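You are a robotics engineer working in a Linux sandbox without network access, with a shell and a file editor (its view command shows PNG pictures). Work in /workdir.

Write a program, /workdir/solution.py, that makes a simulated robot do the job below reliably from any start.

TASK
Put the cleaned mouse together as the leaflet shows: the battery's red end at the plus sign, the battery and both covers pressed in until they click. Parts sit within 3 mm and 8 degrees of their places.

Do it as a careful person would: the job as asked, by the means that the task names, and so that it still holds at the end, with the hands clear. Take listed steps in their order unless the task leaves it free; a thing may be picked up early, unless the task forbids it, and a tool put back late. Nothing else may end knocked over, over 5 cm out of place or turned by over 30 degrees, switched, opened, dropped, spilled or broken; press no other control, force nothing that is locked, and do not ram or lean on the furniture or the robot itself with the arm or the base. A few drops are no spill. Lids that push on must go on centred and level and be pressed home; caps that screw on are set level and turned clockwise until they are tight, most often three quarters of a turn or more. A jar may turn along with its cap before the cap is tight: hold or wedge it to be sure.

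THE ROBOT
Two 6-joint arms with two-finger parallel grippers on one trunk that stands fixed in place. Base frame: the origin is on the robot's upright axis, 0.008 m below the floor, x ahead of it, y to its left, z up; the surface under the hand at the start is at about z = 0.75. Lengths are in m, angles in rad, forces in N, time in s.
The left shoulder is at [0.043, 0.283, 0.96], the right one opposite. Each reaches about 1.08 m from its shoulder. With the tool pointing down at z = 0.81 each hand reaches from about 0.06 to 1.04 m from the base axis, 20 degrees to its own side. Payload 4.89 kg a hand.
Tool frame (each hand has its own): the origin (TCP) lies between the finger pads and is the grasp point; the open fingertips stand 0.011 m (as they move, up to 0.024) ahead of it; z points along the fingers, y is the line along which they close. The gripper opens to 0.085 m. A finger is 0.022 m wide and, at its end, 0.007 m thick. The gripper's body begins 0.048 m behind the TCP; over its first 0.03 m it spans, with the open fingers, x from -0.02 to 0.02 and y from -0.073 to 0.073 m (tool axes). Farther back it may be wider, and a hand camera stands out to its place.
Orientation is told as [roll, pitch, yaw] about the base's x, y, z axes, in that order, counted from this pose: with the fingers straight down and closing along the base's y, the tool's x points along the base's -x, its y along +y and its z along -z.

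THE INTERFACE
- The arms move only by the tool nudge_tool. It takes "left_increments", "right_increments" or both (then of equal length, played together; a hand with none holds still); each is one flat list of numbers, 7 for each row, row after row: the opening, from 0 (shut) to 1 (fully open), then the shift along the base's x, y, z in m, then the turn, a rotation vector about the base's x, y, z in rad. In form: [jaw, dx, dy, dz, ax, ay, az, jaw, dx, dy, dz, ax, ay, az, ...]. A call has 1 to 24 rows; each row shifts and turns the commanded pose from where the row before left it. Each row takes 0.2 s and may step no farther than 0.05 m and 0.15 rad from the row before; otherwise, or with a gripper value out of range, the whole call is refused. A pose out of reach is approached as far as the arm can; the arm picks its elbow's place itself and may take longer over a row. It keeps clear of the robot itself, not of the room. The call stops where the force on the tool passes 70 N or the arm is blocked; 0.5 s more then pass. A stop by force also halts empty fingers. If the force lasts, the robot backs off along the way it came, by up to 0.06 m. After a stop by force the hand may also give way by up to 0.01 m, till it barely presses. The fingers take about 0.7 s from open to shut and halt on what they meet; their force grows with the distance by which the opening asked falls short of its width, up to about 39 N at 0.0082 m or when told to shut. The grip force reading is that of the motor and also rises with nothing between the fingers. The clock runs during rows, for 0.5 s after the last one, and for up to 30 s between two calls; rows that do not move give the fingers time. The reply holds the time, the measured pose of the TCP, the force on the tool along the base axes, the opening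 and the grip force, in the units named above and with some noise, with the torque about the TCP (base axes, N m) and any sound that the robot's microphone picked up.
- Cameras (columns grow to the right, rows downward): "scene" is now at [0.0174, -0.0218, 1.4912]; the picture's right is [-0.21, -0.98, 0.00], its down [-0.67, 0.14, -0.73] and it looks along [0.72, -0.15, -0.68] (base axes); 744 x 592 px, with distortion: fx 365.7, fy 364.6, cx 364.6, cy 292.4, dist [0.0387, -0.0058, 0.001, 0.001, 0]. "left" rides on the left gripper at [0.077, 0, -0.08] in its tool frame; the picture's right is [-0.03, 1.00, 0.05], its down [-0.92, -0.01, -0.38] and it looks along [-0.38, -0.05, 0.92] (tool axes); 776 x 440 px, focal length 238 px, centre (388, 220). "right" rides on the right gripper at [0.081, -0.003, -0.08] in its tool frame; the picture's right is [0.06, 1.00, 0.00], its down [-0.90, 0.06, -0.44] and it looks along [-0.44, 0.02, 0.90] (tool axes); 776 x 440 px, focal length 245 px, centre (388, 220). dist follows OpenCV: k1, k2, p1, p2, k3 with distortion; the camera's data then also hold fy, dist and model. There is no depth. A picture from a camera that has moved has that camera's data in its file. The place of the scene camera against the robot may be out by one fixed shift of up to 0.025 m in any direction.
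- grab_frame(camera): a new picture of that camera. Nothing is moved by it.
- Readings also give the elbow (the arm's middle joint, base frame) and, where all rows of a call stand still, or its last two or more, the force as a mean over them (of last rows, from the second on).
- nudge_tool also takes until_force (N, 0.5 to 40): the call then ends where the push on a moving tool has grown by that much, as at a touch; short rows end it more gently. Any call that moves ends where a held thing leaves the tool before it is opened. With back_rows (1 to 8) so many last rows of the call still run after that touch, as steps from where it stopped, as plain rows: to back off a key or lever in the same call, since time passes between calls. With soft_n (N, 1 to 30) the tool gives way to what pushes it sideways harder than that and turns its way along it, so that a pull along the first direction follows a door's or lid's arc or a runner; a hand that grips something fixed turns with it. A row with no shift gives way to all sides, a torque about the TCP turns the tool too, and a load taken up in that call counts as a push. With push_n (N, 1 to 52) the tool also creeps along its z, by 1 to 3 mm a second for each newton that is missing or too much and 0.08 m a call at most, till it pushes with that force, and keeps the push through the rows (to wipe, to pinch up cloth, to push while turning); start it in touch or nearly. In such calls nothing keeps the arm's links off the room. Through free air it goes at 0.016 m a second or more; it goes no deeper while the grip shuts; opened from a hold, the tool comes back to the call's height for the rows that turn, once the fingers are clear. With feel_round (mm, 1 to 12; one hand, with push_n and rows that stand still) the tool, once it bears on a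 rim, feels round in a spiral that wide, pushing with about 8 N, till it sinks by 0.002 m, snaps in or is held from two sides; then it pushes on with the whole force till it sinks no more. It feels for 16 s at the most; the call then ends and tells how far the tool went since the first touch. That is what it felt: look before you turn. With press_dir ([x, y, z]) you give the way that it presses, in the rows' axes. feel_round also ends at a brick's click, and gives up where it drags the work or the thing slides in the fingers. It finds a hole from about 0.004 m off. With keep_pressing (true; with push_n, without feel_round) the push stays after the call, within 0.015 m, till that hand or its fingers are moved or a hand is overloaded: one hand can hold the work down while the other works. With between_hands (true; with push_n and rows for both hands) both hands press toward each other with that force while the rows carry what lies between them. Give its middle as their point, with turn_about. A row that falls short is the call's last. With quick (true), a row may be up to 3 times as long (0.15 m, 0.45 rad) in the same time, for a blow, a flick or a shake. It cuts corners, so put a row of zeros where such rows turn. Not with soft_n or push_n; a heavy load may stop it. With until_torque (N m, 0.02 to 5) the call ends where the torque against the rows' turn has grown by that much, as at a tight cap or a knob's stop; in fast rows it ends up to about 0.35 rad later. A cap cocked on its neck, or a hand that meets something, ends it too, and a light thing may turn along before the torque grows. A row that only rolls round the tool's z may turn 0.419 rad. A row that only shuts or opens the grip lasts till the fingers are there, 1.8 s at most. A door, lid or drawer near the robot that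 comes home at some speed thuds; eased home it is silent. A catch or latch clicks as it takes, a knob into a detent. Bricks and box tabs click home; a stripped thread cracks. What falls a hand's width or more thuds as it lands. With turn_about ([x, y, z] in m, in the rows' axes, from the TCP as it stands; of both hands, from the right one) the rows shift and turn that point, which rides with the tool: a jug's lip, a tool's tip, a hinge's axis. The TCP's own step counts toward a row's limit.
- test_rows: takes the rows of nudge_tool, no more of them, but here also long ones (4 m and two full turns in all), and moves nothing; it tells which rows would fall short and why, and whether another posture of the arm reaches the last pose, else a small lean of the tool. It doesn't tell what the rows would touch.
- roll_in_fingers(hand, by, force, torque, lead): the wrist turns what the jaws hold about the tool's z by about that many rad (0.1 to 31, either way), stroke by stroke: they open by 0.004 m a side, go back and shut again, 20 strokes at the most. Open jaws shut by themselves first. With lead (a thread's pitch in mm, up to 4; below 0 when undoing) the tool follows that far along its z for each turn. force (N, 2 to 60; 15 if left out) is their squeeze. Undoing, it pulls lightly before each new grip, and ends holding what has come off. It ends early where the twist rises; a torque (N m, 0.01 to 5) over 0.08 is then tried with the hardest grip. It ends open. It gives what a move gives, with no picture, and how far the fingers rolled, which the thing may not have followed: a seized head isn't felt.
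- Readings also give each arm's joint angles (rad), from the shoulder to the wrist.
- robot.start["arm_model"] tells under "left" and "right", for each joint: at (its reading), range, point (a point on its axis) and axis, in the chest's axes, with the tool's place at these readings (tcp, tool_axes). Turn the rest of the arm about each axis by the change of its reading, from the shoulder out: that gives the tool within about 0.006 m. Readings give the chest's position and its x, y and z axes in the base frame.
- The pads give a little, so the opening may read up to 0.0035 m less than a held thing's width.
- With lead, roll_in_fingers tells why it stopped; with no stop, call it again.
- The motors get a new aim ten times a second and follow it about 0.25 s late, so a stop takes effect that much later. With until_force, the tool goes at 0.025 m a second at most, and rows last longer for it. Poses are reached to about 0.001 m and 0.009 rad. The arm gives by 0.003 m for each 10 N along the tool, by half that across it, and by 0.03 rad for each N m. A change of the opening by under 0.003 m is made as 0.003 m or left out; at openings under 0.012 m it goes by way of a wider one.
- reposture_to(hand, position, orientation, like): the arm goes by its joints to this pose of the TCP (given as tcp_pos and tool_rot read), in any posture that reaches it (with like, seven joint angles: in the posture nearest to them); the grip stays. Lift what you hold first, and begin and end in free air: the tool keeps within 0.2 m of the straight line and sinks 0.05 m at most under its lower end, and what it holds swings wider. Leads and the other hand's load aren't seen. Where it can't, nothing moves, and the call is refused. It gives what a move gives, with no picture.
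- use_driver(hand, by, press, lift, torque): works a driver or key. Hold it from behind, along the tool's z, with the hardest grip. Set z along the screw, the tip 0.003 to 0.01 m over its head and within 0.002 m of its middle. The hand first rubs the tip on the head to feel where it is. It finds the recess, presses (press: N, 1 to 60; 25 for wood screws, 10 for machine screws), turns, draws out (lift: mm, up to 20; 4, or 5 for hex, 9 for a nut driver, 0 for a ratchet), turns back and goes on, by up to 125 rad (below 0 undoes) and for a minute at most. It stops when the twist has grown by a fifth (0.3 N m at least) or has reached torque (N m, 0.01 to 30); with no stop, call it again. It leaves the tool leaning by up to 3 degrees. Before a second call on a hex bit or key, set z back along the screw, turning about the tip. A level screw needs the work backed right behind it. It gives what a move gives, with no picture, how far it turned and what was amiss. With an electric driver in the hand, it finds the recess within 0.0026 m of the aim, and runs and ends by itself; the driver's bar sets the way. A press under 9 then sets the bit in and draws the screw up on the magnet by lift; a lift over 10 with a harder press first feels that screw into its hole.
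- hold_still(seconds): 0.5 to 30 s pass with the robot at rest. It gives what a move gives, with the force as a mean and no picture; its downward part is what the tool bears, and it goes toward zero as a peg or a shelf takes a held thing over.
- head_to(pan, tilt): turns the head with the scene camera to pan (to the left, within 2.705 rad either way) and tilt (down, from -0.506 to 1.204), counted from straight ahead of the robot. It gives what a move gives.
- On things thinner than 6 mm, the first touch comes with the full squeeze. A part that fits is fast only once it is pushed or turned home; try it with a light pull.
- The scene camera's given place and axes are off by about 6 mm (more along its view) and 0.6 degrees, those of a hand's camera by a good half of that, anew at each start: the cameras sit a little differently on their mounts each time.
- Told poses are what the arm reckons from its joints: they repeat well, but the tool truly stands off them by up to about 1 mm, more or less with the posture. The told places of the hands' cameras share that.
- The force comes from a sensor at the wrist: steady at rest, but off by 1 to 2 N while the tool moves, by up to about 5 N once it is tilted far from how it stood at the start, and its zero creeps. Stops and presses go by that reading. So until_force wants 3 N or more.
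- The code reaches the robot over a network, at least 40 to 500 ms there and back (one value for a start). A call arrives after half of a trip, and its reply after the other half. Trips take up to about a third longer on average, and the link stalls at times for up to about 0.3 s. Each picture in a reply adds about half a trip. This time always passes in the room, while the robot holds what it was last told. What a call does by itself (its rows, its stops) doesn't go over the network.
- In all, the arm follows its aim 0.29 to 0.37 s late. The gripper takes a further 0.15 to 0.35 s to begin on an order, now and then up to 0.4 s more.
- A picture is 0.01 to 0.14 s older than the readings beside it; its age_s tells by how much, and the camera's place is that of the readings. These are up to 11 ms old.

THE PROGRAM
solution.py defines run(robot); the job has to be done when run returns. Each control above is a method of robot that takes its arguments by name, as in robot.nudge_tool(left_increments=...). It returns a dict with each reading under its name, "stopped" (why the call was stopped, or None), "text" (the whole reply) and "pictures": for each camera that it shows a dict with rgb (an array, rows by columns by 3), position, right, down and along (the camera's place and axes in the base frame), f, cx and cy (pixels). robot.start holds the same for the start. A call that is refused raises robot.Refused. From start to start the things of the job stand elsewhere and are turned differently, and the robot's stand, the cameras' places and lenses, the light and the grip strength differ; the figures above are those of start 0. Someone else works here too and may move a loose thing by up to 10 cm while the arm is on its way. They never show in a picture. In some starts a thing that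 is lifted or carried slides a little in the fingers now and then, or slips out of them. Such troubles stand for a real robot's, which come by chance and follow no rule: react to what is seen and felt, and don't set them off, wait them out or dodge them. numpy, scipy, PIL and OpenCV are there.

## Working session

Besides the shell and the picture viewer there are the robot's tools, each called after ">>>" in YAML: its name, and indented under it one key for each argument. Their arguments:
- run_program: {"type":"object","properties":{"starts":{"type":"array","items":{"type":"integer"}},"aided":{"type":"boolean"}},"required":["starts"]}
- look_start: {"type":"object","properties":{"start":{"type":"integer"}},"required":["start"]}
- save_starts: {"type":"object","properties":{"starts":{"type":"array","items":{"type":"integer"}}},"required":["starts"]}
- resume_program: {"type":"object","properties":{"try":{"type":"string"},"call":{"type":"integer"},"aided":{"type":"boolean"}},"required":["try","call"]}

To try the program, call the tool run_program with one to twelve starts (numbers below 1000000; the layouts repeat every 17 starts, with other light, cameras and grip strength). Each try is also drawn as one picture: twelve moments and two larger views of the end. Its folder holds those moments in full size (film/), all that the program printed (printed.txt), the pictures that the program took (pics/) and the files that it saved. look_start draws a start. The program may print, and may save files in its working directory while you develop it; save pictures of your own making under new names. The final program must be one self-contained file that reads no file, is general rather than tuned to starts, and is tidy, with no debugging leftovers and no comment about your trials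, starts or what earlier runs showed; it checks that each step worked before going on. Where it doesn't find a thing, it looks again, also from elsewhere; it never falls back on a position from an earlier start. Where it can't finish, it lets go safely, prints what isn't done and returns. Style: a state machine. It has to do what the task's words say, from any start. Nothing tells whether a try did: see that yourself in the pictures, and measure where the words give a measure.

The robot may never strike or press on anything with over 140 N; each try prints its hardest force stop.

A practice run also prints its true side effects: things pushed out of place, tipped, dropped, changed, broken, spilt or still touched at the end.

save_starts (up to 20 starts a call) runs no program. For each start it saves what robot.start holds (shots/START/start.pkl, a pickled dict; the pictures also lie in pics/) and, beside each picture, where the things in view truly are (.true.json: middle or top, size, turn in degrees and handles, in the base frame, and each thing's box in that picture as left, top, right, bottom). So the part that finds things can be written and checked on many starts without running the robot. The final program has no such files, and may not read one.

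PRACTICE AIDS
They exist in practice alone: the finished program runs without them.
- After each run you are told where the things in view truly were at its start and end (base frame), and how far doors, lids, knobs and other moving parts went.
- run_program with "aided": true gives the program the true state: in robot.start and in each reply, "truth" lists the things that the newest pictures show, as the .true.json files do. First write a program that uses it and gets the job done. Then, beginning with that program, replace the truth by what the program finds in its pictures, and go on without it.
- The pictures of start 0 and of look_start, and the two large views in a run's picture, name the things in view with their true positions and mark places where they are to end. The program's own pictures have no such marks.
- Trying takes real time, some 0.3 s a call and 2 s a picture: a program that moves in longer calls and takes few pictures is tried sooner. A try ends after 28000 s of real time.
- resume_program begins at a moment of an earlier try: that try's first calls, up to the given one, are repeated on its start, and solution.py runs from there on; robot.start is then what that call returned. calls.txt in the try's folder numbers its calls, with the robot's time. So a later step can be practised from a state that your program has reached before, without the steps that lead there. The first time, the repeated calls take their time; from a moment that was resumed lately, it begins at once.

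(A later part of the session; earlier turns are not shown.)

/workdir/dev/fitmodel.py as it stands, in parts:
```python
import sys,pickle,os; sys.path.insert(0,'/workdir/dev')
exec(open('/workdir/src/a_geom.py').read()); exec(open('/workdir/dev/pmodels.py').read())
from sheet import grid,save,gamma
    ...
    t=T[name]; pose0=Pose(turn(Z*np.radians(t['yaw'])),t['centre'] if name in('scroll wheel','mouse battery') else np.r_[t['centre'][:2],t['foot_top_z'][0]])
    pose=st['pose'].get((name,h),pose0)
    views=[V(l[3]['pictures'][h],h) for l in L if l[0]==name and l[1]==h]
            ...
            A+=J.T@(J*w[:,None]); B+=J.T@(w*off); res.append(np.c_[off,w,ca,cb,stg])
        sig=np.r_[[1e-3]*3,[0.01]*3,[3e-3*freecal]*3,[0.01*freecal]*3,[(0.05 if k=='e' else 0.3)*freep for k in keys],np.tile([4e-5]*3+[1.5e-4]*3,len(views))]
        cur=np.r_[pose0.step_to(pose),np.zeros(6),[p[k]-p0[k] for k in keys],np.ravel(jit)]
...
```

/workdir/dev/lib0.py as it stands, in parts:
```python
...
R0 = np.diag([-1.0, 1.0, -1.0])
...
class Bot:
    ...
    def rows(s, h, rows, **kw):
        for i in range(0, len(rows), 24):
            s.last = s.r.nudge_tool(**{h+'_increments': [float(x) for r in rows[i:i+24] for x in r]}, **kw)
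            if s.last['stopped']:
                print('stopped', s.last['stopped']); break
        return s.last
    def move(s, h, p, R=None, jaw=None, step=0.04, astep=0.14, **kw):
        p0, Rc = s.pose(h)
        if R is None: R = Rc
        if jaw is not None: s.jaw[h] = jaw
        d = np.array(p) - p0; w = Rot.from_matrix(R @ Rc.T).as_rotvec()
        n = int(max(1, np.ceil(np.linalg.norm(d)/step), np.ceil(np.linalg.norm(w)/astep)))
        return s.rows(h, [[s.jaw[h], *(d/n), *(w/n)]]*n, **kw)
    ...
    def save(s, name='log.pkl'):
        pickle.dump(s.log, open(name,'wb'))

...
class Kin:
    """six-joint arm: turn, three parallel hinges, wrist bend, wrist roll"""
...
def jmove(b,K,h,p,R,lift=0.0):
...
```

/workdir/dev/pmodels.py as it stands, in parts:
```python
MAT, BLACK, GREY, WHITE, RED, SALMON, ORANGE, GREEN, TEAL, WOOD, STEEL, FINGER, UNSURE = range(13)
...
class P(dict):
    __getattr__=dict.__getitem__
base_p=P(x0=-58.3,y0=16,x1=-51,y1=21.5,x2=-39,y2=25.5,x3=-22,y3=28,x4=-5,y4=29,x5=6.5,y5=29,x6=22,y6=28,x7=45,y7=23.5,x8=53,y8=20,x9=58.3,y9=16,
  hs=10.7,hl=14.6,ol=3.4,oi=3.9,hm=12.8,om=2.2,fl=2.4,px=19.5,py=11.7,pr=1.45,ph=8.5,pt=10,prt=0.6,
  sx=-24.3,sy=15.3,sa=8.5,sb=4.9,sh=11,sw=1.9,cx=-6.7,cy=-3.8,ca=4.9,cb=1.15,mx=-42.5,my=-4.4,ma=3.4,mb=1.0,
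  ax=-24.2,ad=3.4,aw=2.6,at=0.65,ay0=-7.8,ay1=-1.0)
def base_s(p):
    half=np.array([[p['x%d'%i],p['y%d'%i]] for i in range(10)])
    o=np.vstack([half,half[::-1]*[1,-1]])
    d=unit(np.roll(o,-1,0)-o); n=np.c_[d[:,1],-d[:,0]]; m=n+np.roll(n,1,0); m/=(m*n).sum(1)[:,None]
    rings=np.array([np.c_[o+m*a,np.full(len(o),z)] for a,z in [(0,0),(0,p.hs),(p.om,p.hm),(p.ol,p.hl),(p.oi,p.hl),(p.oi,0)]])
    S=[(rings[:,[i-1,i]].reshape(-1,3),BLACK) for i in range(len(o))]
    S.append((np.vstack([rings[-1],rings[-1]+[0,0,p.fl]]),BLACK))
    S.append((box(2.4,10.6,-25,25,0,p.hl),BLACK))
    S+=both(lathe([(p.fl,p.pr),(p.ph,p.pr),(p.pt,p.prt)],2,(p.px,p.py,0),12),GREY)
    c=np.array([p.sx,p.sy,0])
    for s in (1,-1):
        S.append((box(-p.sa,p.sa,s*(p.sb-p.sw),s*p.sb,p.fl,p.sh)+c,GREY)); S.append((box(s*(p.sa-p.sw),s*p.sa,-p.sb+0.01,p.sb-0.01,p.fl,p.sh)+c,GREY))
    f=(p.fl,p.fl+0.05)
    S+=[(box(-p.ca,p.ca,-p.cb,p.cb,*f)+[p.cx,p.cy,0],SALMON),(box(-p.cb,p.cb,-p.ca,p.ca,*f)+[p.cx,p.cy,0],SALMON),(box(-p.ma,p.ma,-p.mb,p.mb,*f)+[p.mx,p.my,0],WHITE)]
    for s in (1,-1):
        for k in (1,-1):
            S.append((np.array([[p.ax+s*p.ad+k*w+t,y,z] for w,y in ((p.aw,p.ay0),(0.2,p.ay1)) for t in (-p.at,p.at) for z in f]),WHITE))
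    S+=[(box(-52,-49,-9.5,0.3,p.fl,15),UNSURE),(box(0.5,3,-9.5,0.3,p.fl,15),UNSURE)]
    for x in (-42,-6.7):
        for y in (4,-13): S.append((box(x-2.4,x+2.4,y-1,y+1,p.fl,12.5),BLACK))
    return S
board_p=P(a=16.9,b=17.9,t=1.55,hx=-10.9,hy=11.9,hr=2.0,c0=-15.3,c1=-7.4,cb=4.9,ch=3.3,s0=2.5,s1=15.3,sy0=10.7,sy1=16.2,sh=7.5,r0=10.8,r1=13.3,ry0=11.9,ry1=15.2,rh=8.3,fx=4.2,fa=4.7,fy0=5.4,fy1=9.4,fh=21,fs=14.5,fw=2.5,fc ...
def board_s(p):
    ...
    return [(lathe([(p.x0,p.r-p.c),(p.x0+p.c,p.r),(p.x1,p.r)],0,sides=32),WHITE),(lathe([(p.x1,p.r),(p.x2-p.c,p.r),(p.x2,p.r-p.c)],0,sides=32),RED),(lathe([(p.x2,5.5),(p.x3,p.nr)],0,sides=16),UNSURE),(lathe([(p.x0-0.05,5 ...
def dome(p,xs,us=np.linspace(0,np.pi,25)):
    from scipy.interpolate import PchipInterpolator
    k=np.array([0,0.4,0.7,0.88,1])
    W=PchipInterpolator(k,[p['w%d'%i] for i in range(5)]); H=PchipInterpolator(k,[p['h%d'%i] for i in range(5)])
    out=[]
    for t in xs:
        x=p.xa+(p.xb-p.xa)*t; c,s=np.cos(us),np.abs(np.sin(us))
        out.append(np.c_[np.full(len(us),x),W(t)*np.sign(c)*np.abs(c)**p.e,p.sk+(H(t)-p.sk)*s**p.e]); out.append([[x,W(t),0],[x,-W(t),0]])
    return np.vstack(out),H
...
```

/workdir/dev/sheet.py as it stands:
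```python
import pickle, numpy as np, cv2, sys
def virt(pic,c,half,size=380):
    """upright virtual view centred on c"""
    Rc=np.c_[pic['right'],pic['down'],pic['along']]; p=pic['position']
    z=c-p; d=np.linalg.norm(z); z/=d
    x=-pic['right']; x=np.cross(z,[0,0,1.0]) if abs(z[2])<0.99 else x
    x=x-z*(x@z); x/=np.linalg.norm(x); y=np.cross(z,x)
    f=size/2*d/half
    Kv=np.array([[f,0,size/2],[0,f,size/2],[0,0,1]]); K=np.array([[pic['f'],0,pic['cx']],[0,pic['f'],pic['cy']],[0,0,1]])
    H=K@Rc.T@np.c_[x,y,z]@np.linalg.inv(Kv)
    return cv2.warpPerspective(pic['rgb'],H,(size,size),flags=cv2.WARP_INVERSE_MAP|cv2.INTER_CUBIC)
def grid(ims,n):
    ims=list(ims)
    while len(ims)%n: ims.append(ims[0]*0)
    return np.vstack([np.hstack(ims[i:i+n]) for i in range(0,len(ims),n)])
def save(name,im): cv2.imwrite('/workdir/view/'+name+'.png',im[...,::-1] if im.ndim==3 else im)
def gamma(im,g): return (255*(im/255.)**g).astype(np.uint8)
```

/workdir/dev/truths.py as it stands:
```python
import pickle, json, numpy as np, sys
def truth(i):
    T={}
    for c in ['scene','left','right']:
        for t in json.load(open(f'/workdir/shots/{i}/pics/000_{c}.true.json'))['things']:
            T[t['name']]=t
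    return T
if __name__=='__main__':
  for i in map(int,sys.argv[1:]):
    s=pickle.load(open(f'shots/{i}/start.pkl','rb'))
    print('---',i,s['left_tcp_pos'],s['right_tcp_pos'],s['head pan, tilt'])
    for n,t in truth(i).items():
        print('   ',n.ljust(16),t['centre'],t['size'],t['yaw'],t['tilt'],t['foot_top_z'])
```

View /workdir/view/fit_mousebase.png

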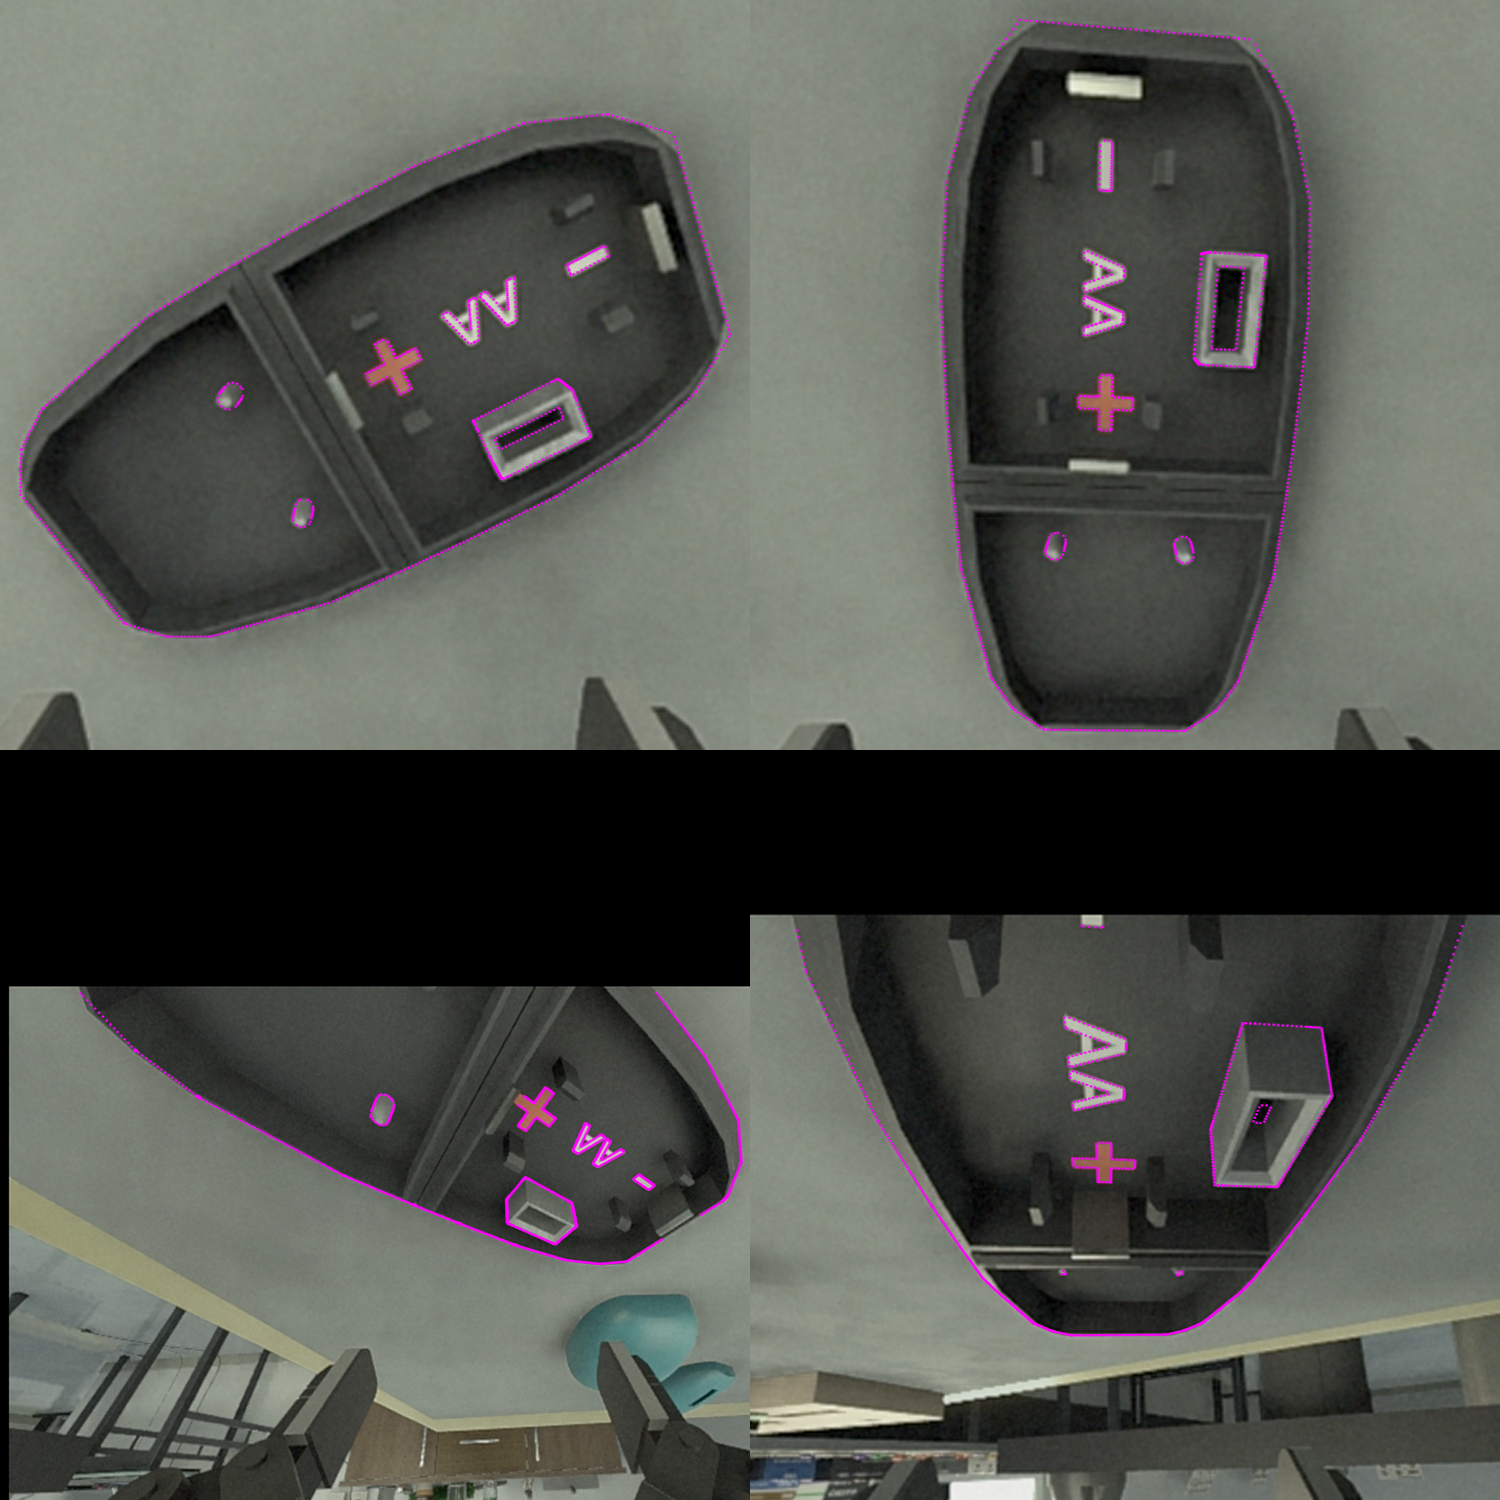

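```bash
cd /workdir && export OMP_NUM_THREADS=1 OPENBLAS_NUM_THREADS=1; python3 - <<'EOF'
import re
s=open('dev/pmodels.py').read()
s=s.replace("x0=-58.3,y0=16,x1=-51,y1=21.5,x2=-39,y2=25.5,x3=-22,y3=28,x4=-5,y4=29,x5=6.5,y5=29,x6=22,y6=28,x7=45,y7=23.5,x8=53,y8=20,x9=58.3,y9=16","x0=-58.1,y0=13.2,x1=-53,y1=20.5,x2=-45,y2=24.6,x3=-36,y3=27.1,x4=-22,y4=28.7,x5=6.5,y5=29,x6=22,y6=28.7,x7=45.5,y7=24.5,x8=53,y8=20.5,x9=58.1,y9=13.2")
s=s.replace("hs=10.7,hl=14.6,ol=3.4,oi=3.9,hm=12.8,om=2.2,fl=2.4","hs=9.8,hl=13,ol=4.1,oi=4.8,hm=12,om=2.7,fl=2.9")
s=s.replace("px=19.5,py=11.7,pr=1.45,ph=8.5,pt=10,prt=0.6","px=19,py=12,pr=1.66,ph=8.2,pt=10,prt=0.45").replace("sx=-24.3,sy=15.3,sa=8.5,sb=4.9,sh=11,sw=1.9,cx=-6.7,cy=-3.8,ca=4.9,cb=1.15,mx=-42.5,my=-4.4","sx=-23.5,sy=16,sa=8.1,sb=4.4,sh=11.8,sw=1.6,cx=-7.1,cy=-3.35,ca=4.8,cb=1.1,mx=-42.8,my=-4.05")
open('dev/pmodels.py','w').write(s)
EOF
rm dev/fit7.pkl
python3 dev/fitmodel.py "mouse base" left 1 >/dev/null; python3 dev/fitmodel.py "mouse base" left 1 3 > /dev/null;  python3 dev/fitmodel.py "mouse base" left 1 3; python3 dev/fitmodel.py "mouse base" right 1 0.001 | head -2; python3 dev/fitmodel.py "mouse base" right 1 3
for n in "circuit board" "scroll wheel" "mouse receiver" "mouse battery"; do python3 dev/fitmodel.py "$n" left 0.0001 3 >/dev/null; python3 dev/fitmodel.py "$n" left 0.0001 3; done
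for n in "palm cover" "button cover"; do for k in 1 2 3; do python3 dev/fitmodel.py "$n" right 0.0001 5 >/dev/null; done; python3 dev/fitmodel.py "$n" right 0.0001 5; done
python3 -c "
import cv2,numpy as np
cv2.imwrite('view/a.png',np.vstack([cv2.imread('view/fit_%s.png'%n) for n in 'circuitboar scrollwhee mouserece mousebatt palmcove buttoncove'.split()]))"
```

```text
mouse base 21044 med res 0.161
pose [ 0.74609 -0.07853  0.74148] [-1.1000e-01 -8.0000e-02  1.4688e+02] cal [ 0.05  2.01 -1.61  6.68  2.44 -4.49]
{'x0': -57.77, 'y0': 13.34, 'x1': -53.98, 'y1': 19.18, 'x2': -48.45, 'y2': 22.99, 'x3': -38.29, 'y3': 26.61, 'x4': -22.3, 'y4': 28.73, 'x5': 5.55, 'y5': 29.12, 'x6': 22.88, 'y6': 28.66, 'x7': 46.34, 'y7': 24.39, 'x8': 54.06, 'y8': 20.03, 'x9': 58.41, 'y9': 13.56, 'hs': 7.71, 'hl': 10.77, 'ol': 4.36, 'oi': 3.29, 'hm': 10.48, 'om': 2.77, 'fl': 0.95, 'px': 19.4, 'py': 12.0, 'pr': 1.66, 'ph': 6.23, 'pt': 7.77, 'prt': 0.57, 'sx': -23.19, 'sy': 15.96, 'sa': 8.08, 'sb': 4.37, 'sh': 9.86, 'sw': 1.65, 'cx': -6.82, 'cy': -3.35, 'ca': 4.76, 'cb': 1.07, 'mx': -42.59, 'my': -4.05, 'ma': 3.27, 'mb': 0.9, 'ax': -24.28, 'ad': 3.41, 'aw': 2.5, 'at': 0.67, 'ay0': -7.23, 'ay1': -0.73}
jit [0.05 0.05 0.04 0.09 0.05 0.05]
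   1 0 10660 bias -0.00 mad 0.17 str 0.39
   2 1 5559 bias 0.01 mad 0.21 str 0.40
   3 1 3258 bias 0.01 mad 0.12 str 0.48
   5 1 1563 bias 0.02 mad 0.10 str 0.29
mouse base 23886 med res 0.269
pose [ 0.74685 -0.07922  0.74251] [-1.9000e-01 -6.0000e-02  1.4674e+02] cal [ 0.74 -0.37 -0.34 -4.22  0.4   1.08]
mouse base 23988 med res 0.214
pose [ 0.74699 -0.07929  0.74287] [-2.3000e-01  3.0000e-02  1.4675e+02] cal [ 0.74 -0.53 -0.24 -5.32  0.41  1.11]
{'x0': -57.52, 'y0': 13.2, 'x1': -53.91, 'y1': 18.91, 'x2': -48.23, 'y2': 22.89, 'x3': -38.07, 'y3': 26.52, 'x4': -22.13, 'y4': 28.65, 'x5': 5.45, 'y5': 29.06, 'x6': 23.0, 'y6': 28.6, 'x7': 46.76, 'y7': 24.31, 'x8': 54.54, 'y8': 19.78, 'x9': 58.55, 'y9': 13.31, 'hs': 7.41, 'hl': 9.77, 'ol': 3.49, 'oi': 2.79, 'hm': 10.31, 'om': 2.96, 'fl': 0.63, 'px': 19.52, 'py': 11.99, 'pr': 1.68, 'ph': 5.88, 'pt': 7.63, 'prt': 0.51, 'sx': -23.02, 'sy': 15.96, 'sa': 8.08, 'sb': 4.39, 'sh': 9.54, 'sw': 1.56, 'cx': -6.68, 'cy': -3.34, 'ca': 4.77, 'cb': 1.1, 'mx': -42.39, 'my': -4.06, 'ma': 3.31, 'mb': 0.95, 'ax': -24.13, 'ad': 3.4, 'aw': 2.51, 'at': 0.69, 'ay0': -7.26, 'ay1': -0.71}
jit [0.06 0.05 0.06 0.09 0.08 0.04]
   1 0 12272 bias 0.01 mad 0.23 str 0.34
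   2 1 6434 bias 0.03 mad 0.27 str 0.34
   3 1 3556 bias 0.03 mad 0.16 str 0.42
   5 1 1720 bias 0.03 mad 0.16 str 0.27
circuit board 17508 med res 0.196
pose [0.69289 0.21653 0.75634] [  0.11  -0.19 108.78] cal [ 0.05  2.01 -1.61  6.68  2.44 -4.49]
{'a': 16.94, 'b': 17.94, 't': 2.03, 'hx': -10.78, 'hy': 11.71, 'hr': 1.72, 'c0': -15.39, 'c1': -7.56, 'cb': 4.94, 'ch': 4.14, 's0': 2.16, 's1': 14.92, 'sy0': 10.62, 'sy1': 16.19, 'sh': 8.42, 'r0': 10.62, 'r1': 12.57, 'ry0': 12.05, 'ry1': 14.81, 'rh': 9.36, 'fx': 4.08, 'fa': 4.5, 'fy0': 5.59, 'fy1': 9.25, 'fh': 21.41, 'fs': 16.37, 'fw': 2.34, 'fc': 20.1, 'ft': 3.79}
jit [0.05 0.05 0.03 0.07 0.06 0.04]
   1 0 887 bias 0.01 mad 0.14 str 0.38
   3 0 1277 bias 0.02 mad 0.36 str 0.29
   3 1 1022 bias 0.09 mad 0.19 str 0.36
   4 1 872 bias 0.00 mad 0.29 str 0.25
   7 0 5613 bias -0.00 mad 0.18 str 0.25
   7 1 3731 bias 0.02 mad 0.20 str 0.19
   7 3 4069 bias 0.01 mad 0.19 str 0.29
scroll wheel 5182 med res 0.201
pose [0.77028 0.02858 0.75093] [-4.000e-02 -1.000e-02 -6.725e+01] cal [ 0.05  2.01 -1.61  6.68  2.44 -4.49]
{'r': 11.14, 'w': 1.98, 'r2': 9.5, 'w2': 3.5, 'hr': 3.04, 'hw': 5.02, 'ar': 2.03, 'aw': 9.55}
jit [0.04 0.04 0.02 0.04 0.05 0.02]
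   3 0 895 bias -0.05 mad 0.23 str 0.39
   3 2 362 bias 0.03 mad 0.53 str 0.23
   6 0 3126 bias -0.01 mad 0.18 str 0.22
   6 2 640 bias -0.02 mad 0.21 str 0.15
   6 3 159 bias -0.11 mad 0.22 str 0.22
mouse receiver 2409 med res 0.224
pose [0.74338 0.09432 0.73891] [1.100e-01 9.000e-02 1.667e+02] cal [ 0.05  2.01 -1.61  6.68  2.44 -4.49]
{'a': 7.09, 'b': 3.21, 'z0': 12.28, 'z1': 20.64, 'c': 0.57, 'pa': 5.98, 'pb': 2.22}
jit [0.02 0.03 0.02 0.03 0.02 0.02]
   1 0 1918 bias -0.01 mad 0.23 str 0.45
   10 1 491 bias 0.02 mad 0.20 str 0.38
mouse battery 4266 med res 0.183
pose [0.91573 0.11467 0.74654] [ -0.37   0.2  -24.04] cal [ 0.05  2.01 -1.61  6.68  2.44 -4.49]
{'r': 7.05, 'x0': -24.83, 'x1': 8.29, 'x2': 23.82, 'c': 0.57, 'nr': 2.63, 'x3': 25.27}
jit [0.03 0.05 0.03 0.06 0.04 0.03]
   3 0 2078 bias 0.06 mad 0.17 str 0.43
   4 0 1273 bias -0.25 mad 0.34 str 0.19
   4 3 915 bias -0.01 mad 0.12 str 0.28
palm cover 9239 med res 0.324
pose [ 0.81873 -0.20536  0.73974] [ 3.000e-02 -1.600e-01 -9.031e+01] cal [ 0.74 -0.53 -0.24 -5.32  0.41  1.11]
{'xa': 32.26, 'xb': -31.39, 'w0': 28.84, 'w1': 28.42, 'w2': 26.29, 'w3': 21.98, 'w4': 14.51, 'h0': 26.94, 'h1': 28.39, 'h2': 24.35, 'h3': 19.75, 'h4': 11.89, 'e': 0.78, 'sk': 5.62}
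jit [0.04 0.04 0.04 0.05 0.05 0.03]
   8 0 9239 bias -0.02 mad 0.32 str 0.17
button cover 10062 med res 0.25
pose [ 0.90823 -0.31009  0.74003] [-4.000e-02 -2.300e-01  5.707e+01] cal [ 0.74 -0.53 -0.24 -5.32  0.41  1.11]
{'xa': -25.33, 'xb': 26.41, 'w0': 28.82, 'w1': 28.08, 'w2': 25.35, 'w3': 21.07, 'w4': 13.79, 'h0': 26.88, 'h1': 22.34, 'h2': 16.96, 'h3': 13.07, 'h4': 9.68, 'e': 0.75, 'sk': 4.95, 's0': -8.82, 's1': 13.84, 'sb': 4.6}
jit [0.04 0.04 0.05 0.06 0.05 0.03]
   8 0 8050 bias -0.01 mad 0.26 str 0.17
   8 1 1952 bias 0.03 mad 0.20 str 0.36
```

View /workdir/view/a.png

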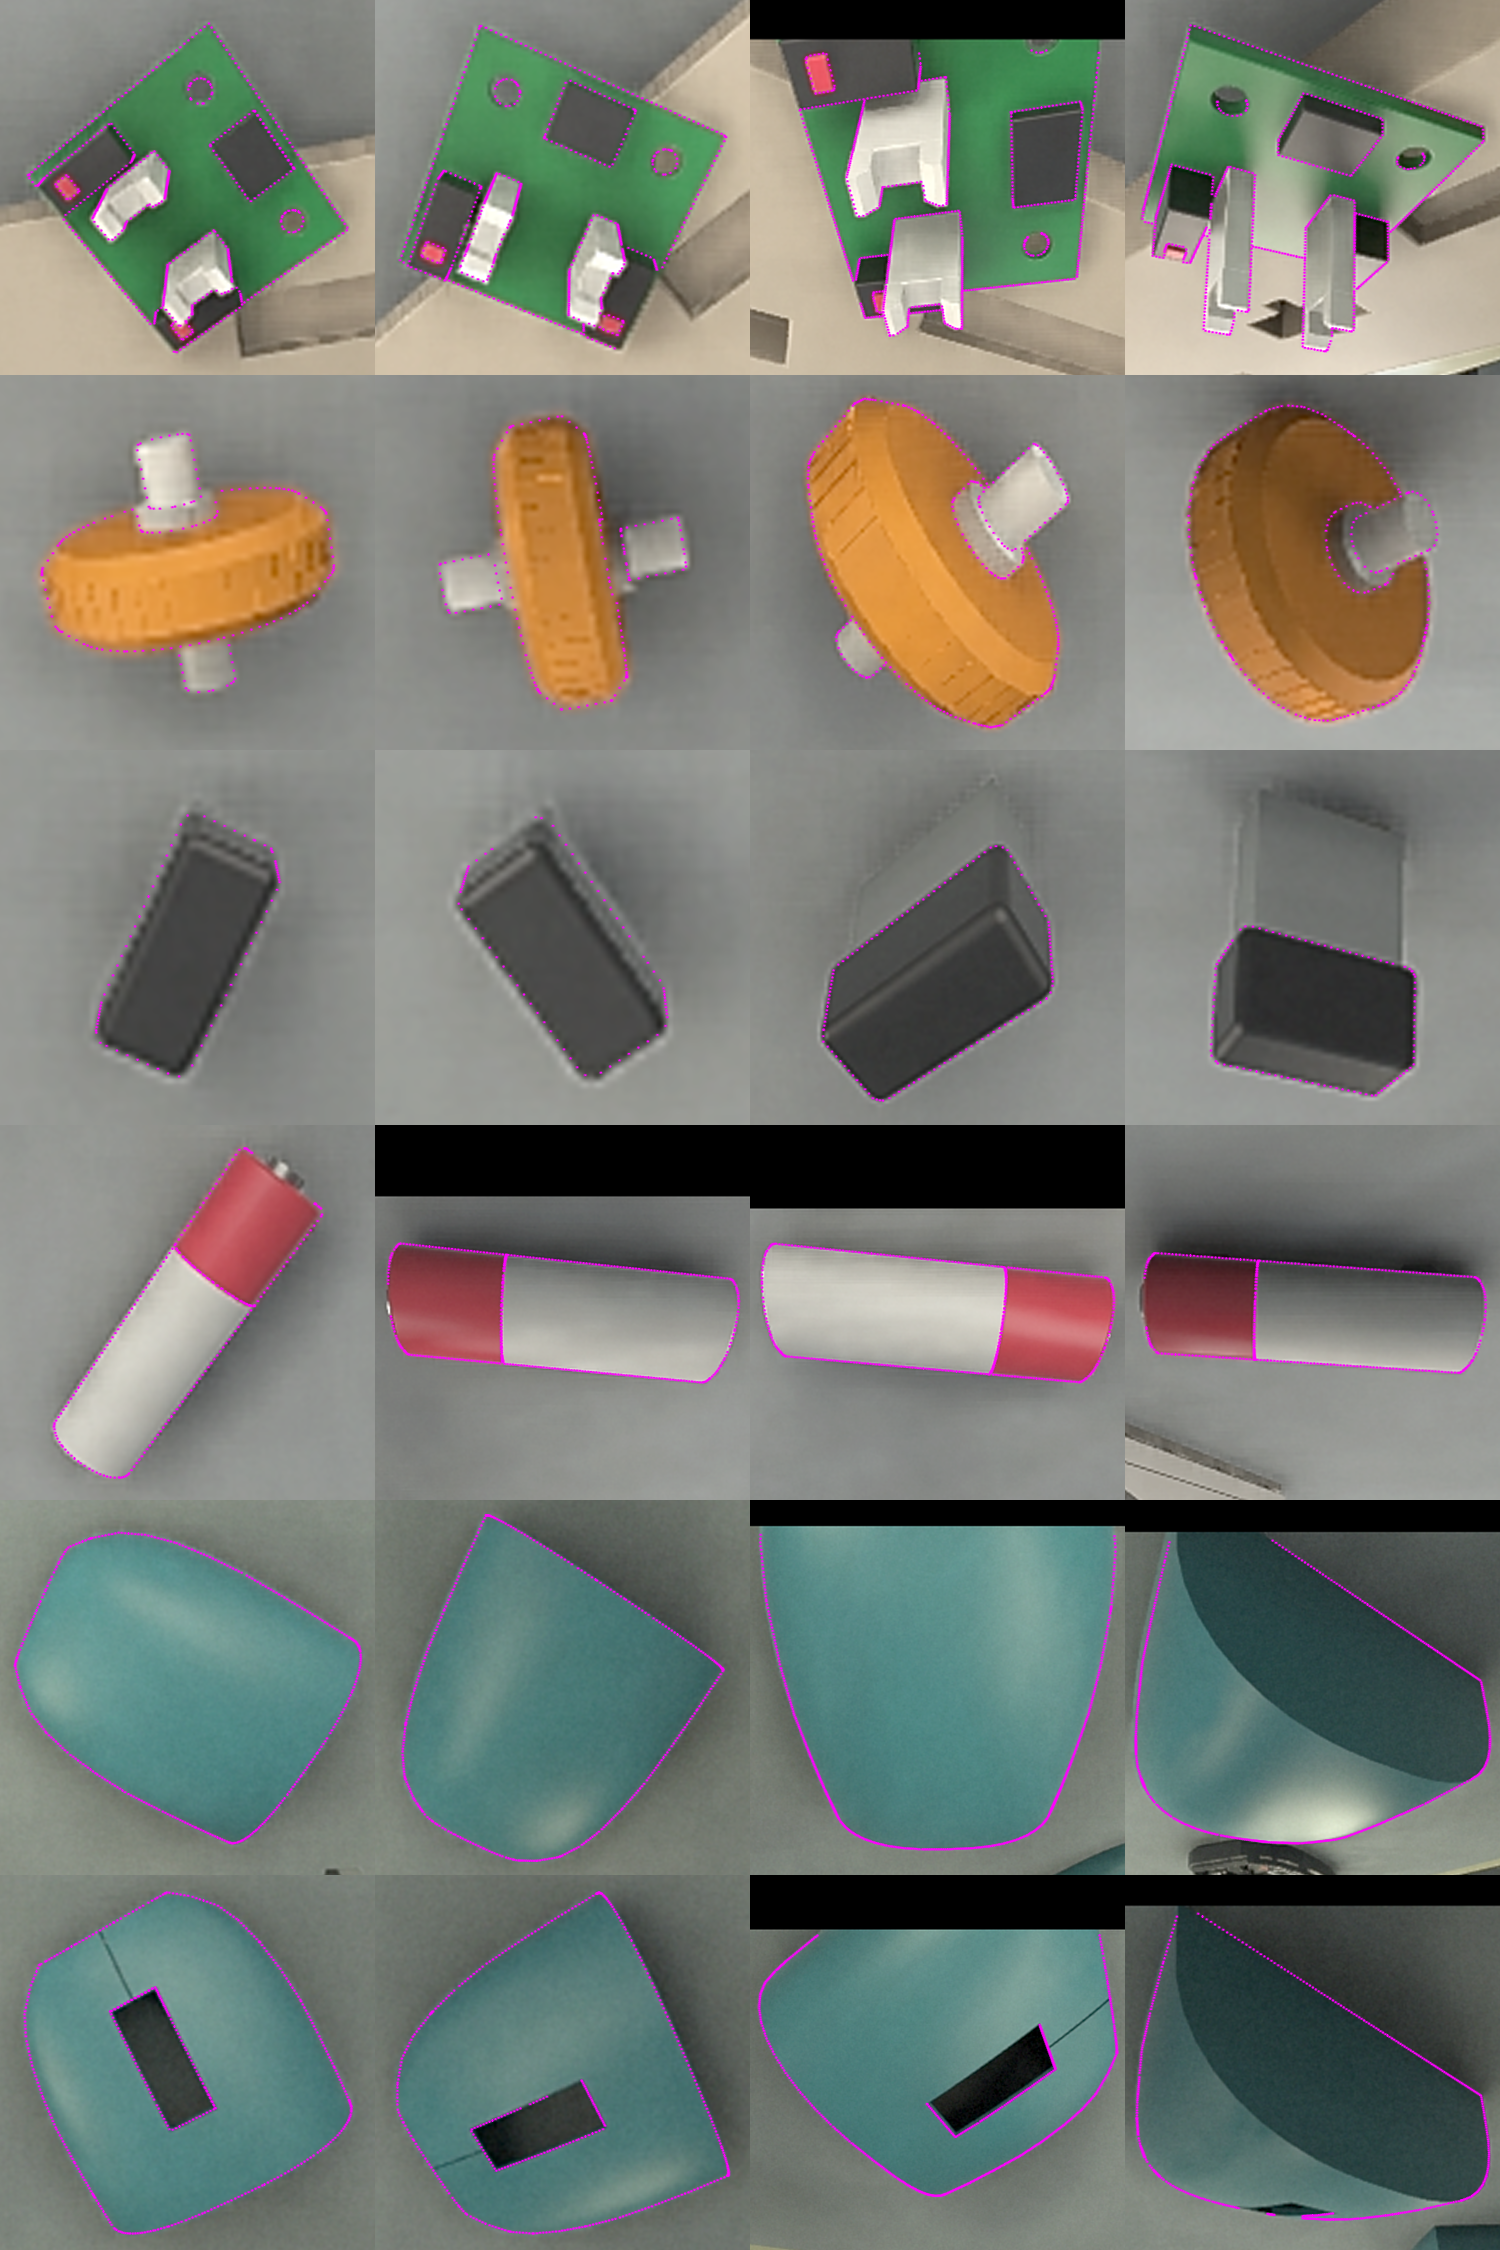

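```bash
cd /workdir && export OMP_NUM_THREADS=1 OPENBLAS_NUM_THREADS=1; python3 - <<'EOF'
import pickle,sys
s=open('dev/pmodels.py').read()
s=s.replace("x0=-58.1,y0=13.2,x1=-53,y1=20.5,x2=-45,y2=24.6,x3=-36,y3=27.1,x4=-22,y4=28.7,x5=6.5,y5=29,x6=22,y6=28.7,x7=45.5,y7=24.5,x8=53,y8=20.5,x9=58.1,y9=13.2","ob=1.5,x0=-58.05,y0=13.3,x1=-54.3,y1=19.1,x2=-48.7,y2=23,x3=-38.6,y3=26.6,x4=-22.6,y4=28.7,x5=5.2,y5=29.1,x6=22.6,y6=28.65,x7=46.1,y7=24.4,x8=53.8,y8=19.9,x9=58.05,y9=13.4")
s=s.replace("hs=9.8,hl=13,ol=4.1,oi=4.8,hm=12,om=2.7,fl=2.9","hs=10,hl=13.6,ol=4.4,oi=4.9,hm=12,om=2.7,fl=3,fd=0.3").replace("[(0,0),(0,p.hs),(p.om,p.hm)","[(p.ob,0),(0,p.hs),(p.om,p.hm)").replace("f=(p.fl,p.fl+0.05)","f=(p.fl,p.fl+p.fd)")
s=s.replace("hx=-10.9,hy=11.9,hr=2.0","hx=-11,hy=12,hr=2.0").replace("t=1.55","t=2.0")
i=s.index('def dome'); j=s.index('PM={')
s=s[:i]+'''def dome(p,xs,ks,us=np.linspace(0,np.pi,25)):
    from scipy.interpolate import CubicSpline
    H=CubicSpline(ks,[p['h%d'%i] for i in range(len(ks))]); out=[]
    for x in xs:
        c,s=np.cos(us),np.abs(np.sin(us)); W=p.w*(1-abs(x/p.a)**(p.n/10))**(10/p.n)
        out.append(np.c_[np.full(len(us),x),W*np.sign(c)*np.abs(c)**p.e,p.sk+(H(x)-p.sk)*s**p.e]); out.append([[x,W,0],[x,-W,0]])
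    return np.vstack(out),H
palm_p=P(xa=5.8,xb=-58,w=29,a=59.6,n=32,h0=11.9,h1=19.5,h2=24.4,h3=28.4,h4=26.9,e=0.77,sk=5)
def palm_s(p): return [(dome(p,[p.xb,-56,-53,-49,-44,-38,-30,-22,-13,-4,p.xa],[-58,-50,-39,-20,6])[0],TEAL)]
butt_p=P(xa=6.2,xb=58,w=29,a=59.6,n=32,h0=26.9,h1=22.3,h2=17,h3=13.1,h4=9.7,e=0.77,sk=5,s0=22.7,s1=45.3,sb=4.6)
def butt_s(p):
    c,H=dome(p,[p.xa,14,22.7,30,38,45.3,50,53.5,56,p.xb],[6,27,42,52,58]); xs=[p.s0,30,38,p.s1]
    return [(c,TEAL),(np.array([[x,y,H(x)+z] for x in xs for y in (-p.sb,p.sb) for z in (-0.25,0.03)]),BLACK)]
'''+s[j:]
open('dev/pmodels.py','w').write(s)
s=open('dev/fitmodel.py').read()
s=s.replace("    pose=st['pose']","    if name=='mouse base': pose0.p[2]=0.73892 if h=='left' else 0.73990\n    if 'cover' in name: pose0.p+=pose0.R@X*S*(0.0261 if 'palm' in name else -0.0321)\n    pose=st['pose']").replace("sig=np.r_[[1e-3]*3,","sig=np.r_[[1e-3,1e-3,1e-6 if name=='mouse base' else 1e-3],")
open('dev/fitmodel.py','w').write(s)
EOF
rm dev/fit7.pkl
python3 dev/fitmodel.py "mouse base" left 1 0.3 >/dev/null;  python3 dev/fitmodel.py "mouse base" left 1 1 | head -3; python3 dev/fitmodel.py "mouse base" right 1 0.001 | head -2; python3 dev/fitmodel.py "mouse base" right 1 1 | head -3
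for n in "palm cover" "button cover"; do for k in 1 2 ; do python3 dev/fitmodel.py "$n" right 0.0001 2 >/dev/null; done; python3 dev/fitmodel.py "$n" right 0.0001 2; done
cat > dev/ex3.py <<'EOF'
def run(robot):
    b = Bot(robot)
    K={h:Kin(robot.start['arm_model'][h],np.array(robot.start['chest position'])) for h in ('left','right')}
    z0=0.739
    for h,p in (('left',[0.82,0.36,z0+0.045]),('right',[0.72,-0.38,z0+0.045])):
        p=np.array(p)
        jmove(b,K,h,p,R0)
        for jaw in (1,0.85,0.7,0.55,0.4,0.3,0.2,0.1,0.0):
            b.jaw[h]=jaw
            t=b.last['time']
            r=b.rows(h,[[jaw,0,0,0,0,0,0]])
            print(jaw,round(r['time']-t,1),r[h+'_finger_gap'],r[h+'_gripper_force'],r[h+'_tcp_pos'])
            r=b.rows(h,[[jaw,0,0,0,0,0,0]])
            b.log.append(('finger',h,r,robot.grab_frame(camera=h)))
        def show(tag,r): print(tag,r['time'],((np.array(r[h+'_tcp_pos'])-p)*1000).round(1),r[h+'_tool_rot'],r[h+'_contact_force'],r['stopped'])
        for d in ([0.2,0,0],[0.2,0,0],[0.2,0,0],[-0.6,0,0],[0,0.3,0],[0,-0.3,0],[0,0,0.2],[0,0,-0.2],[5,5,5],[0,0,0],[-5,-5,-5],[0,0,0],[0,0,0],[0,30,30],[0,0,0],[0,-30,-30],[0,0,0],[0,0,0]):
            show(d,b.rows(h,[[0,*(np.array(d)/1000),0,0,0]]))
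        for i in range(3): show('hold',robot.hold_still(seconds=0.5))
        for step in (0.005,0.002,0.001,0.0004):
            b.move(h,p-[0,0,0.016])
            r=b.rows(h,[[0,0,0,-step,0,0,0]]*min(24,int(0.02/step)),until_force=3.5); show(('touch',step),r)
            r=b.rows(h,[[0,0,0,0,0,0,0]]*3); show('still',r)
        print(r['text'])
        for i in range(4): show('push',b.rows(h,[[0,0,0,-0.001,0,0,0]]))
        for i in range(6): show('back',b.rows(h,[[0,0,0,0.001,0,0,0]]))
        b.move(h,p+[0,0,0.1])
    print(robot.test_rows(left_increments=[1,0.3,0,0,0,0,0]))
    b.save()
EOF
cat dev/lib0.py dev/ex3.py > solution.py
```

```text
mouse base 20341 med res 0.171
pose [ 0.7459  -0.07839  0.73892] [-9.0000e-02 -8.0000e-02  1.4688e+02] cal [ 0.05  1.9  -1.61  6.14  2.43 -4.47]
{'ob': 1.69, 'x0': -58.02, 'y0': 13.3, 'x1': -54.44, 'y1': 19.01, 'x2': -48.87, 'y2': 22.93, 'x3': -38.72, 'y3': 26.61, 'x4': -22.64, 'y4': 28.76, 'x5': 5.07, 'y5': 29.15, 'x6': 22.66, 'y6': 28.69, 'x7': 46.16, 'y7': 24.43, 'x8': 53.97, 'y8': 20.12, 'x9': 58.24, 'y9': 13.34, 'hs': 9.95, 'hl': 12.99, 'ol': 3.09, 'oi': 5.2, 'hm': 12.0, 'om': 2.7, 'fl': 3.17, 'fd': 0.17, 'px': 19.19, 'py': 12.01, 'pr': 1.66, 'ph': 8.48, 'pt': 9.99, 'prt': 0.64, 'sx': -23.41, 'sy': 15.98, 'sa': 8.08, 'sb': 4.37, 'sh': 12.15, 'sw': 1.63, 'cx': -7.04, 'cy': -3.35, 'ca': 4.75, 'cb': 1.05, 'mx': -42.81, 'my': -4.04, 'ma': 3.24, 'mb': 0.89, 'ax': -24.5, 'ad': 3.41, 'aw': 2.5, 'at': 0.65, 'ay0': -7.2, 'ay1': -0.74}
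mouse base 23157 med res 0.23
pose [ 0.74666 -0.07907  0.7399 ] [-2.5000e-01 -1.0000e-02  1.4676e+02] cal [ 0.74 -0.69 -0.28 -6.05  0.37  1.09]
mouse base 23393 med res 0.216
pose [ 0.74655 -0.07899  0.7399 ] [-2.4000e-01  2.0000e-02  1.4676e+02] cal [ 0.74 -0.7  -0.21 -6.07  0.37  0.98]
{'ob': 1.78, 'x0': -58.09, 'y0': 13.27, 'x1': -54.4, 'y1': 19.04, 'x2': -48.87, 'y2': 22.89, 'x3': -38.8, 'y3': 26.54, 'x4': -22.65, 'y4': 28.71, 'x5': 5.05, 'y5': 29.11, 'x6': 22.58, 'y6': 28.64, 'x7': 46.27, 'y7': 24.37, 'x8': 54.15, 'y8': 19.85, 'x9': 58.14, 'y9': 13.32, 'hs': 9.96, 'hl': 13.0, 'ol': 3.07, 'oi': 5.65, 'hm': 12.0, 'om': 2.7, 'fl': 3.21, 'fd': 0.13, 'px': 19.04, 'py': 12.0, 'pr': 1.68, 'ph': 8.44, 'pt': 10.11, 'prt': 0.62, 'sx': -23.53, 'sy': 15.97, 'sa': 8.08, 'sb': 4.39, 'sh': 12.17, 'sw': 1.55, 'cx': -7.18, 'cy': -3.35, 'ca': 4.78, 'cb': 1.09, 'mx': -42.9, 'my': -4.06, 'ma': 3.29, 'mb': 0.94, 'ax': -24.64, 'ad': 3.4, 'aw': 2.5, 'at': 0.68, 'ay0': -7.26, 'ay1': -0.71}
palm cover 9151 med res 0.282
pose [ 0.81858 -0.23393  0.73978] [ 5.000e-02 -6.000e-02 -9.029e+01] cal [ 0.74 -0.7  -0.21 -6.07  0.37  0.98]
{'xa': 5.75, 'xb': -58.02, 'w': 28.79, 'a': 59.69, 'n': 31.97, 'h0': 11.66, 'h1': 19.56, 'h2': 24.26, 'h3': 27.82, 'h4': 26.79, 'e': 0.77, 'sk': 5.25}
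jit [0.04 0.04 0.04 0.05 0.05 0.03]
   8 0 9151 bias -0.01 mad 0.28 str 0.17
button cover 10136 med res 0.221
pose [ 0.8898  -0.33855  0.7398 ] [-4.000e-02 -2.000e-01  5.707e+01] cal [ 0.74 -0.7  -0.21 -6.07  0.37  0.98]
{'xa': 6.1, 'xb': 57.9, 'w': 28.8, 'a': 59.38, 'n': 32.29, 'h0': 26.87, 'h1': 22.25, 'h2': 17.14, 'h3': 12.81, 'h4': 9.62, 'e': 0.76, 'sk': 4.97, 's0': 22.59, 's1': 45.31, 'sb': 4.62}
jit [0.04 0.05 0.04 0.07 0.05 0.03]
   8 0 8045 bias -0.01 mad 0.23 str 0.17
   8 1 2028 bias 0.02 mad 0.19 str 0.37
```

>>> run_program:
  starts: [7]
  aided: true

```text
start 7: the program ran to its end; ended at 147 s after 145 calls; force stops 0; side effects: none; picture: runs/005_start7/film.png
truly, at the start (base frame, m): mouse base middle [0.746, -0.079, 0.747], turned 147.0 degrees; circuit board middle [0.693, 0.216, 0.768], turned 109.0 degrees; scroll wheel middle [0.77, 0.028, 0.751], turned -67.0 degrees; mouse receiver middle [0.743, 0.094, 0.75], turned 167.0 degrees; mouse battery middle [0.916, 0.114, 0.747], turned -24.0 degrees; button cover middle [0.908, -0.309, 0.754], turned 57.0 degrees; palm cover middle [0.818, -0.205, 0.754], turned -90.0 degrees; parts rest middle [0.656, 0.252, 0.748], turned -98.0 degrees
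truly, at the end (base frame, m): mouse base middle [0.746, -0.079, 0.747], turned 147.0 degrees; circuit board middle [0.693, 0.216, 0.768], turned 109.0 degrees; scroll wheel middle [0.77, 0.028, 0.751], turned -67.0 degrees; mouse receiver middle [0.743, 0.094, 0.75], turned 167.0 degrees; mouse battery middle [0.916, 0.114, 0.747], turned -24.0 degrees; button cover middle [0.908, -0.309, 0.754], turned 57.0 degrees; palm cover middle [0.818, -0.205, 0.754], turned -90.0 degrees; parts rest middle [0.656, 0.252, 0.748], turned -98.0 degrees; leaflet middle [1.117, 0.055, 0.875], turned -76.0 degrees
 [[1.0, 0.0, 0.0], [0.0, 1.0, 0.0], [0.0, 0.0, 1.0]]
head pan, tilt: [0.01, 0.771]
push 137.0 [ -0.3   0.4 -20.2] [0.0, 0.002, -0.002] [-1.2, 0.6, 3.4] None
push 137.9 [ -0.3   0.4 -20.2] [0.0, 0.0, -0.002] [-2.1, 0.4, 5.5] None
push 138.9 [ -0.3   0.4 -20.2] [0.0, 0.0, -0.002] [-2.6, 0.2, 7.6] None
push 139.8 [ -0.3   0.4 -20.2] [0.0, 0.0, -0.002] [-3.5, 0.2, 9.8] None
back 140.8 [ -0.3   0.4 -20.2] [0.0, 0.0, -0.002] [-2.7, 0.3, 7.6] None
back 141.7 [ -0.3   0.4 -20.2] [0.0, 0.0, -0.002] [-1.7, 0.2, 5.6] None
back 142.7 [ -0.3   0.4 -20.2] [0.0, 0.002, -0.002] [-0.9, 0.3, 3.3] None
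back 143.6 [ -0.3   0.4 -20.2] [0.0, 0.002, -0.002] [-0.2, 0.2, 1.1] None
back 144.6 [ -0.5   0.3 -19.1] [0.0, 0.002, -0.002] [-0.4, 0.6, 0.4] None
back 145.5 [ -0.4   0.5 -18.1] [0.0, 0.002, -0.002] [0.0, 0.3, 0.5] None
{'stopped': None, 'text': 'left hand would fall short: row 1 (row 1: joint 3 at its end (1 is at the shoulder); short by 0.151 m and 0.0 rad; no clear posture reaches the last pose from here)', 'left hand would fall short': 'row 1 (row 1: joint 3 at its end (1 is at the shoulder); short by 0.151 m and 0.0 rad; no clear posture reaches the last pose from here)', 'truth': [{'name': 'mouse base', 'centre': [0.746, -0.079, 0.747], 'size': [0.126, 0.063, 0.016], 'yaw': 147.0, 'tilt': 0, 'foot_top_z': [0.739, 0.755]}, {'name': 'circuit board', 'centre': [0.693, 0.216, 0.768], 'size': [0.037, 0.039, 0.023], 'yaw': 109.0, 'tilt': 0, 'foot_top_z': [0.756, 0.779]}, {'name': 'scroll wheel', 'centre': [0.77, 0.028, 0.751], 'size': [0.024, 0.021, 0.024], 'yaw': -67.0, 'tilt': 0, 'foot_top_z': [0.739, 0.763]}, {'name': 'mouse receiver', 'centre': [0.743, 0.094, 0.75], 'size': [0.016, 0.007, 0.022], 'yaw': 167.0, 'tilt': 0, 'foot_top_z': [0.739, 0.761]}, {'name': 'mouse battery', 'centre': [0.916, 0.114, 0.747], 'size': [0.054, 0.015, 0.015], 'yaw': -24.0, 'tilt': 0, 'foot_top_z': [0.739, 0.754]}, {'name': 'button cover', 'centre': [0.908, -0.309, 0.754], 'size': [0.056, 0.063, 0.029], 'yaw': 57.0, 'tilt': 0, 'foot_top_z': [0.739, 0.768]}, {'name': 'palm cover', 'centre': [0.818, -0.205, 0.754], 'size': [0.069, 0.063, 0.03], 'yaw': -90.0, 'tilt': 0, 'foot_top_z': [0.739, 0.769]}, {'name': 'parts rest', 'centre': [0.656, 0.252, 0.748], 'size': [0.212, 0.087, 0.017], 'yaw': -98.0, 'tilt': 0, 'foot_top_z': [0.739, 0.756]}, {'name': 'leaflet', 'centre': [1.117, 0.055, 0.875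], 'size': [0.431, 0.198, 0.272], 'yaw': -76.0, 'tilt': 0, 'foot_top_z': [0.739, 1.012]}], 'pictures': {}}
```

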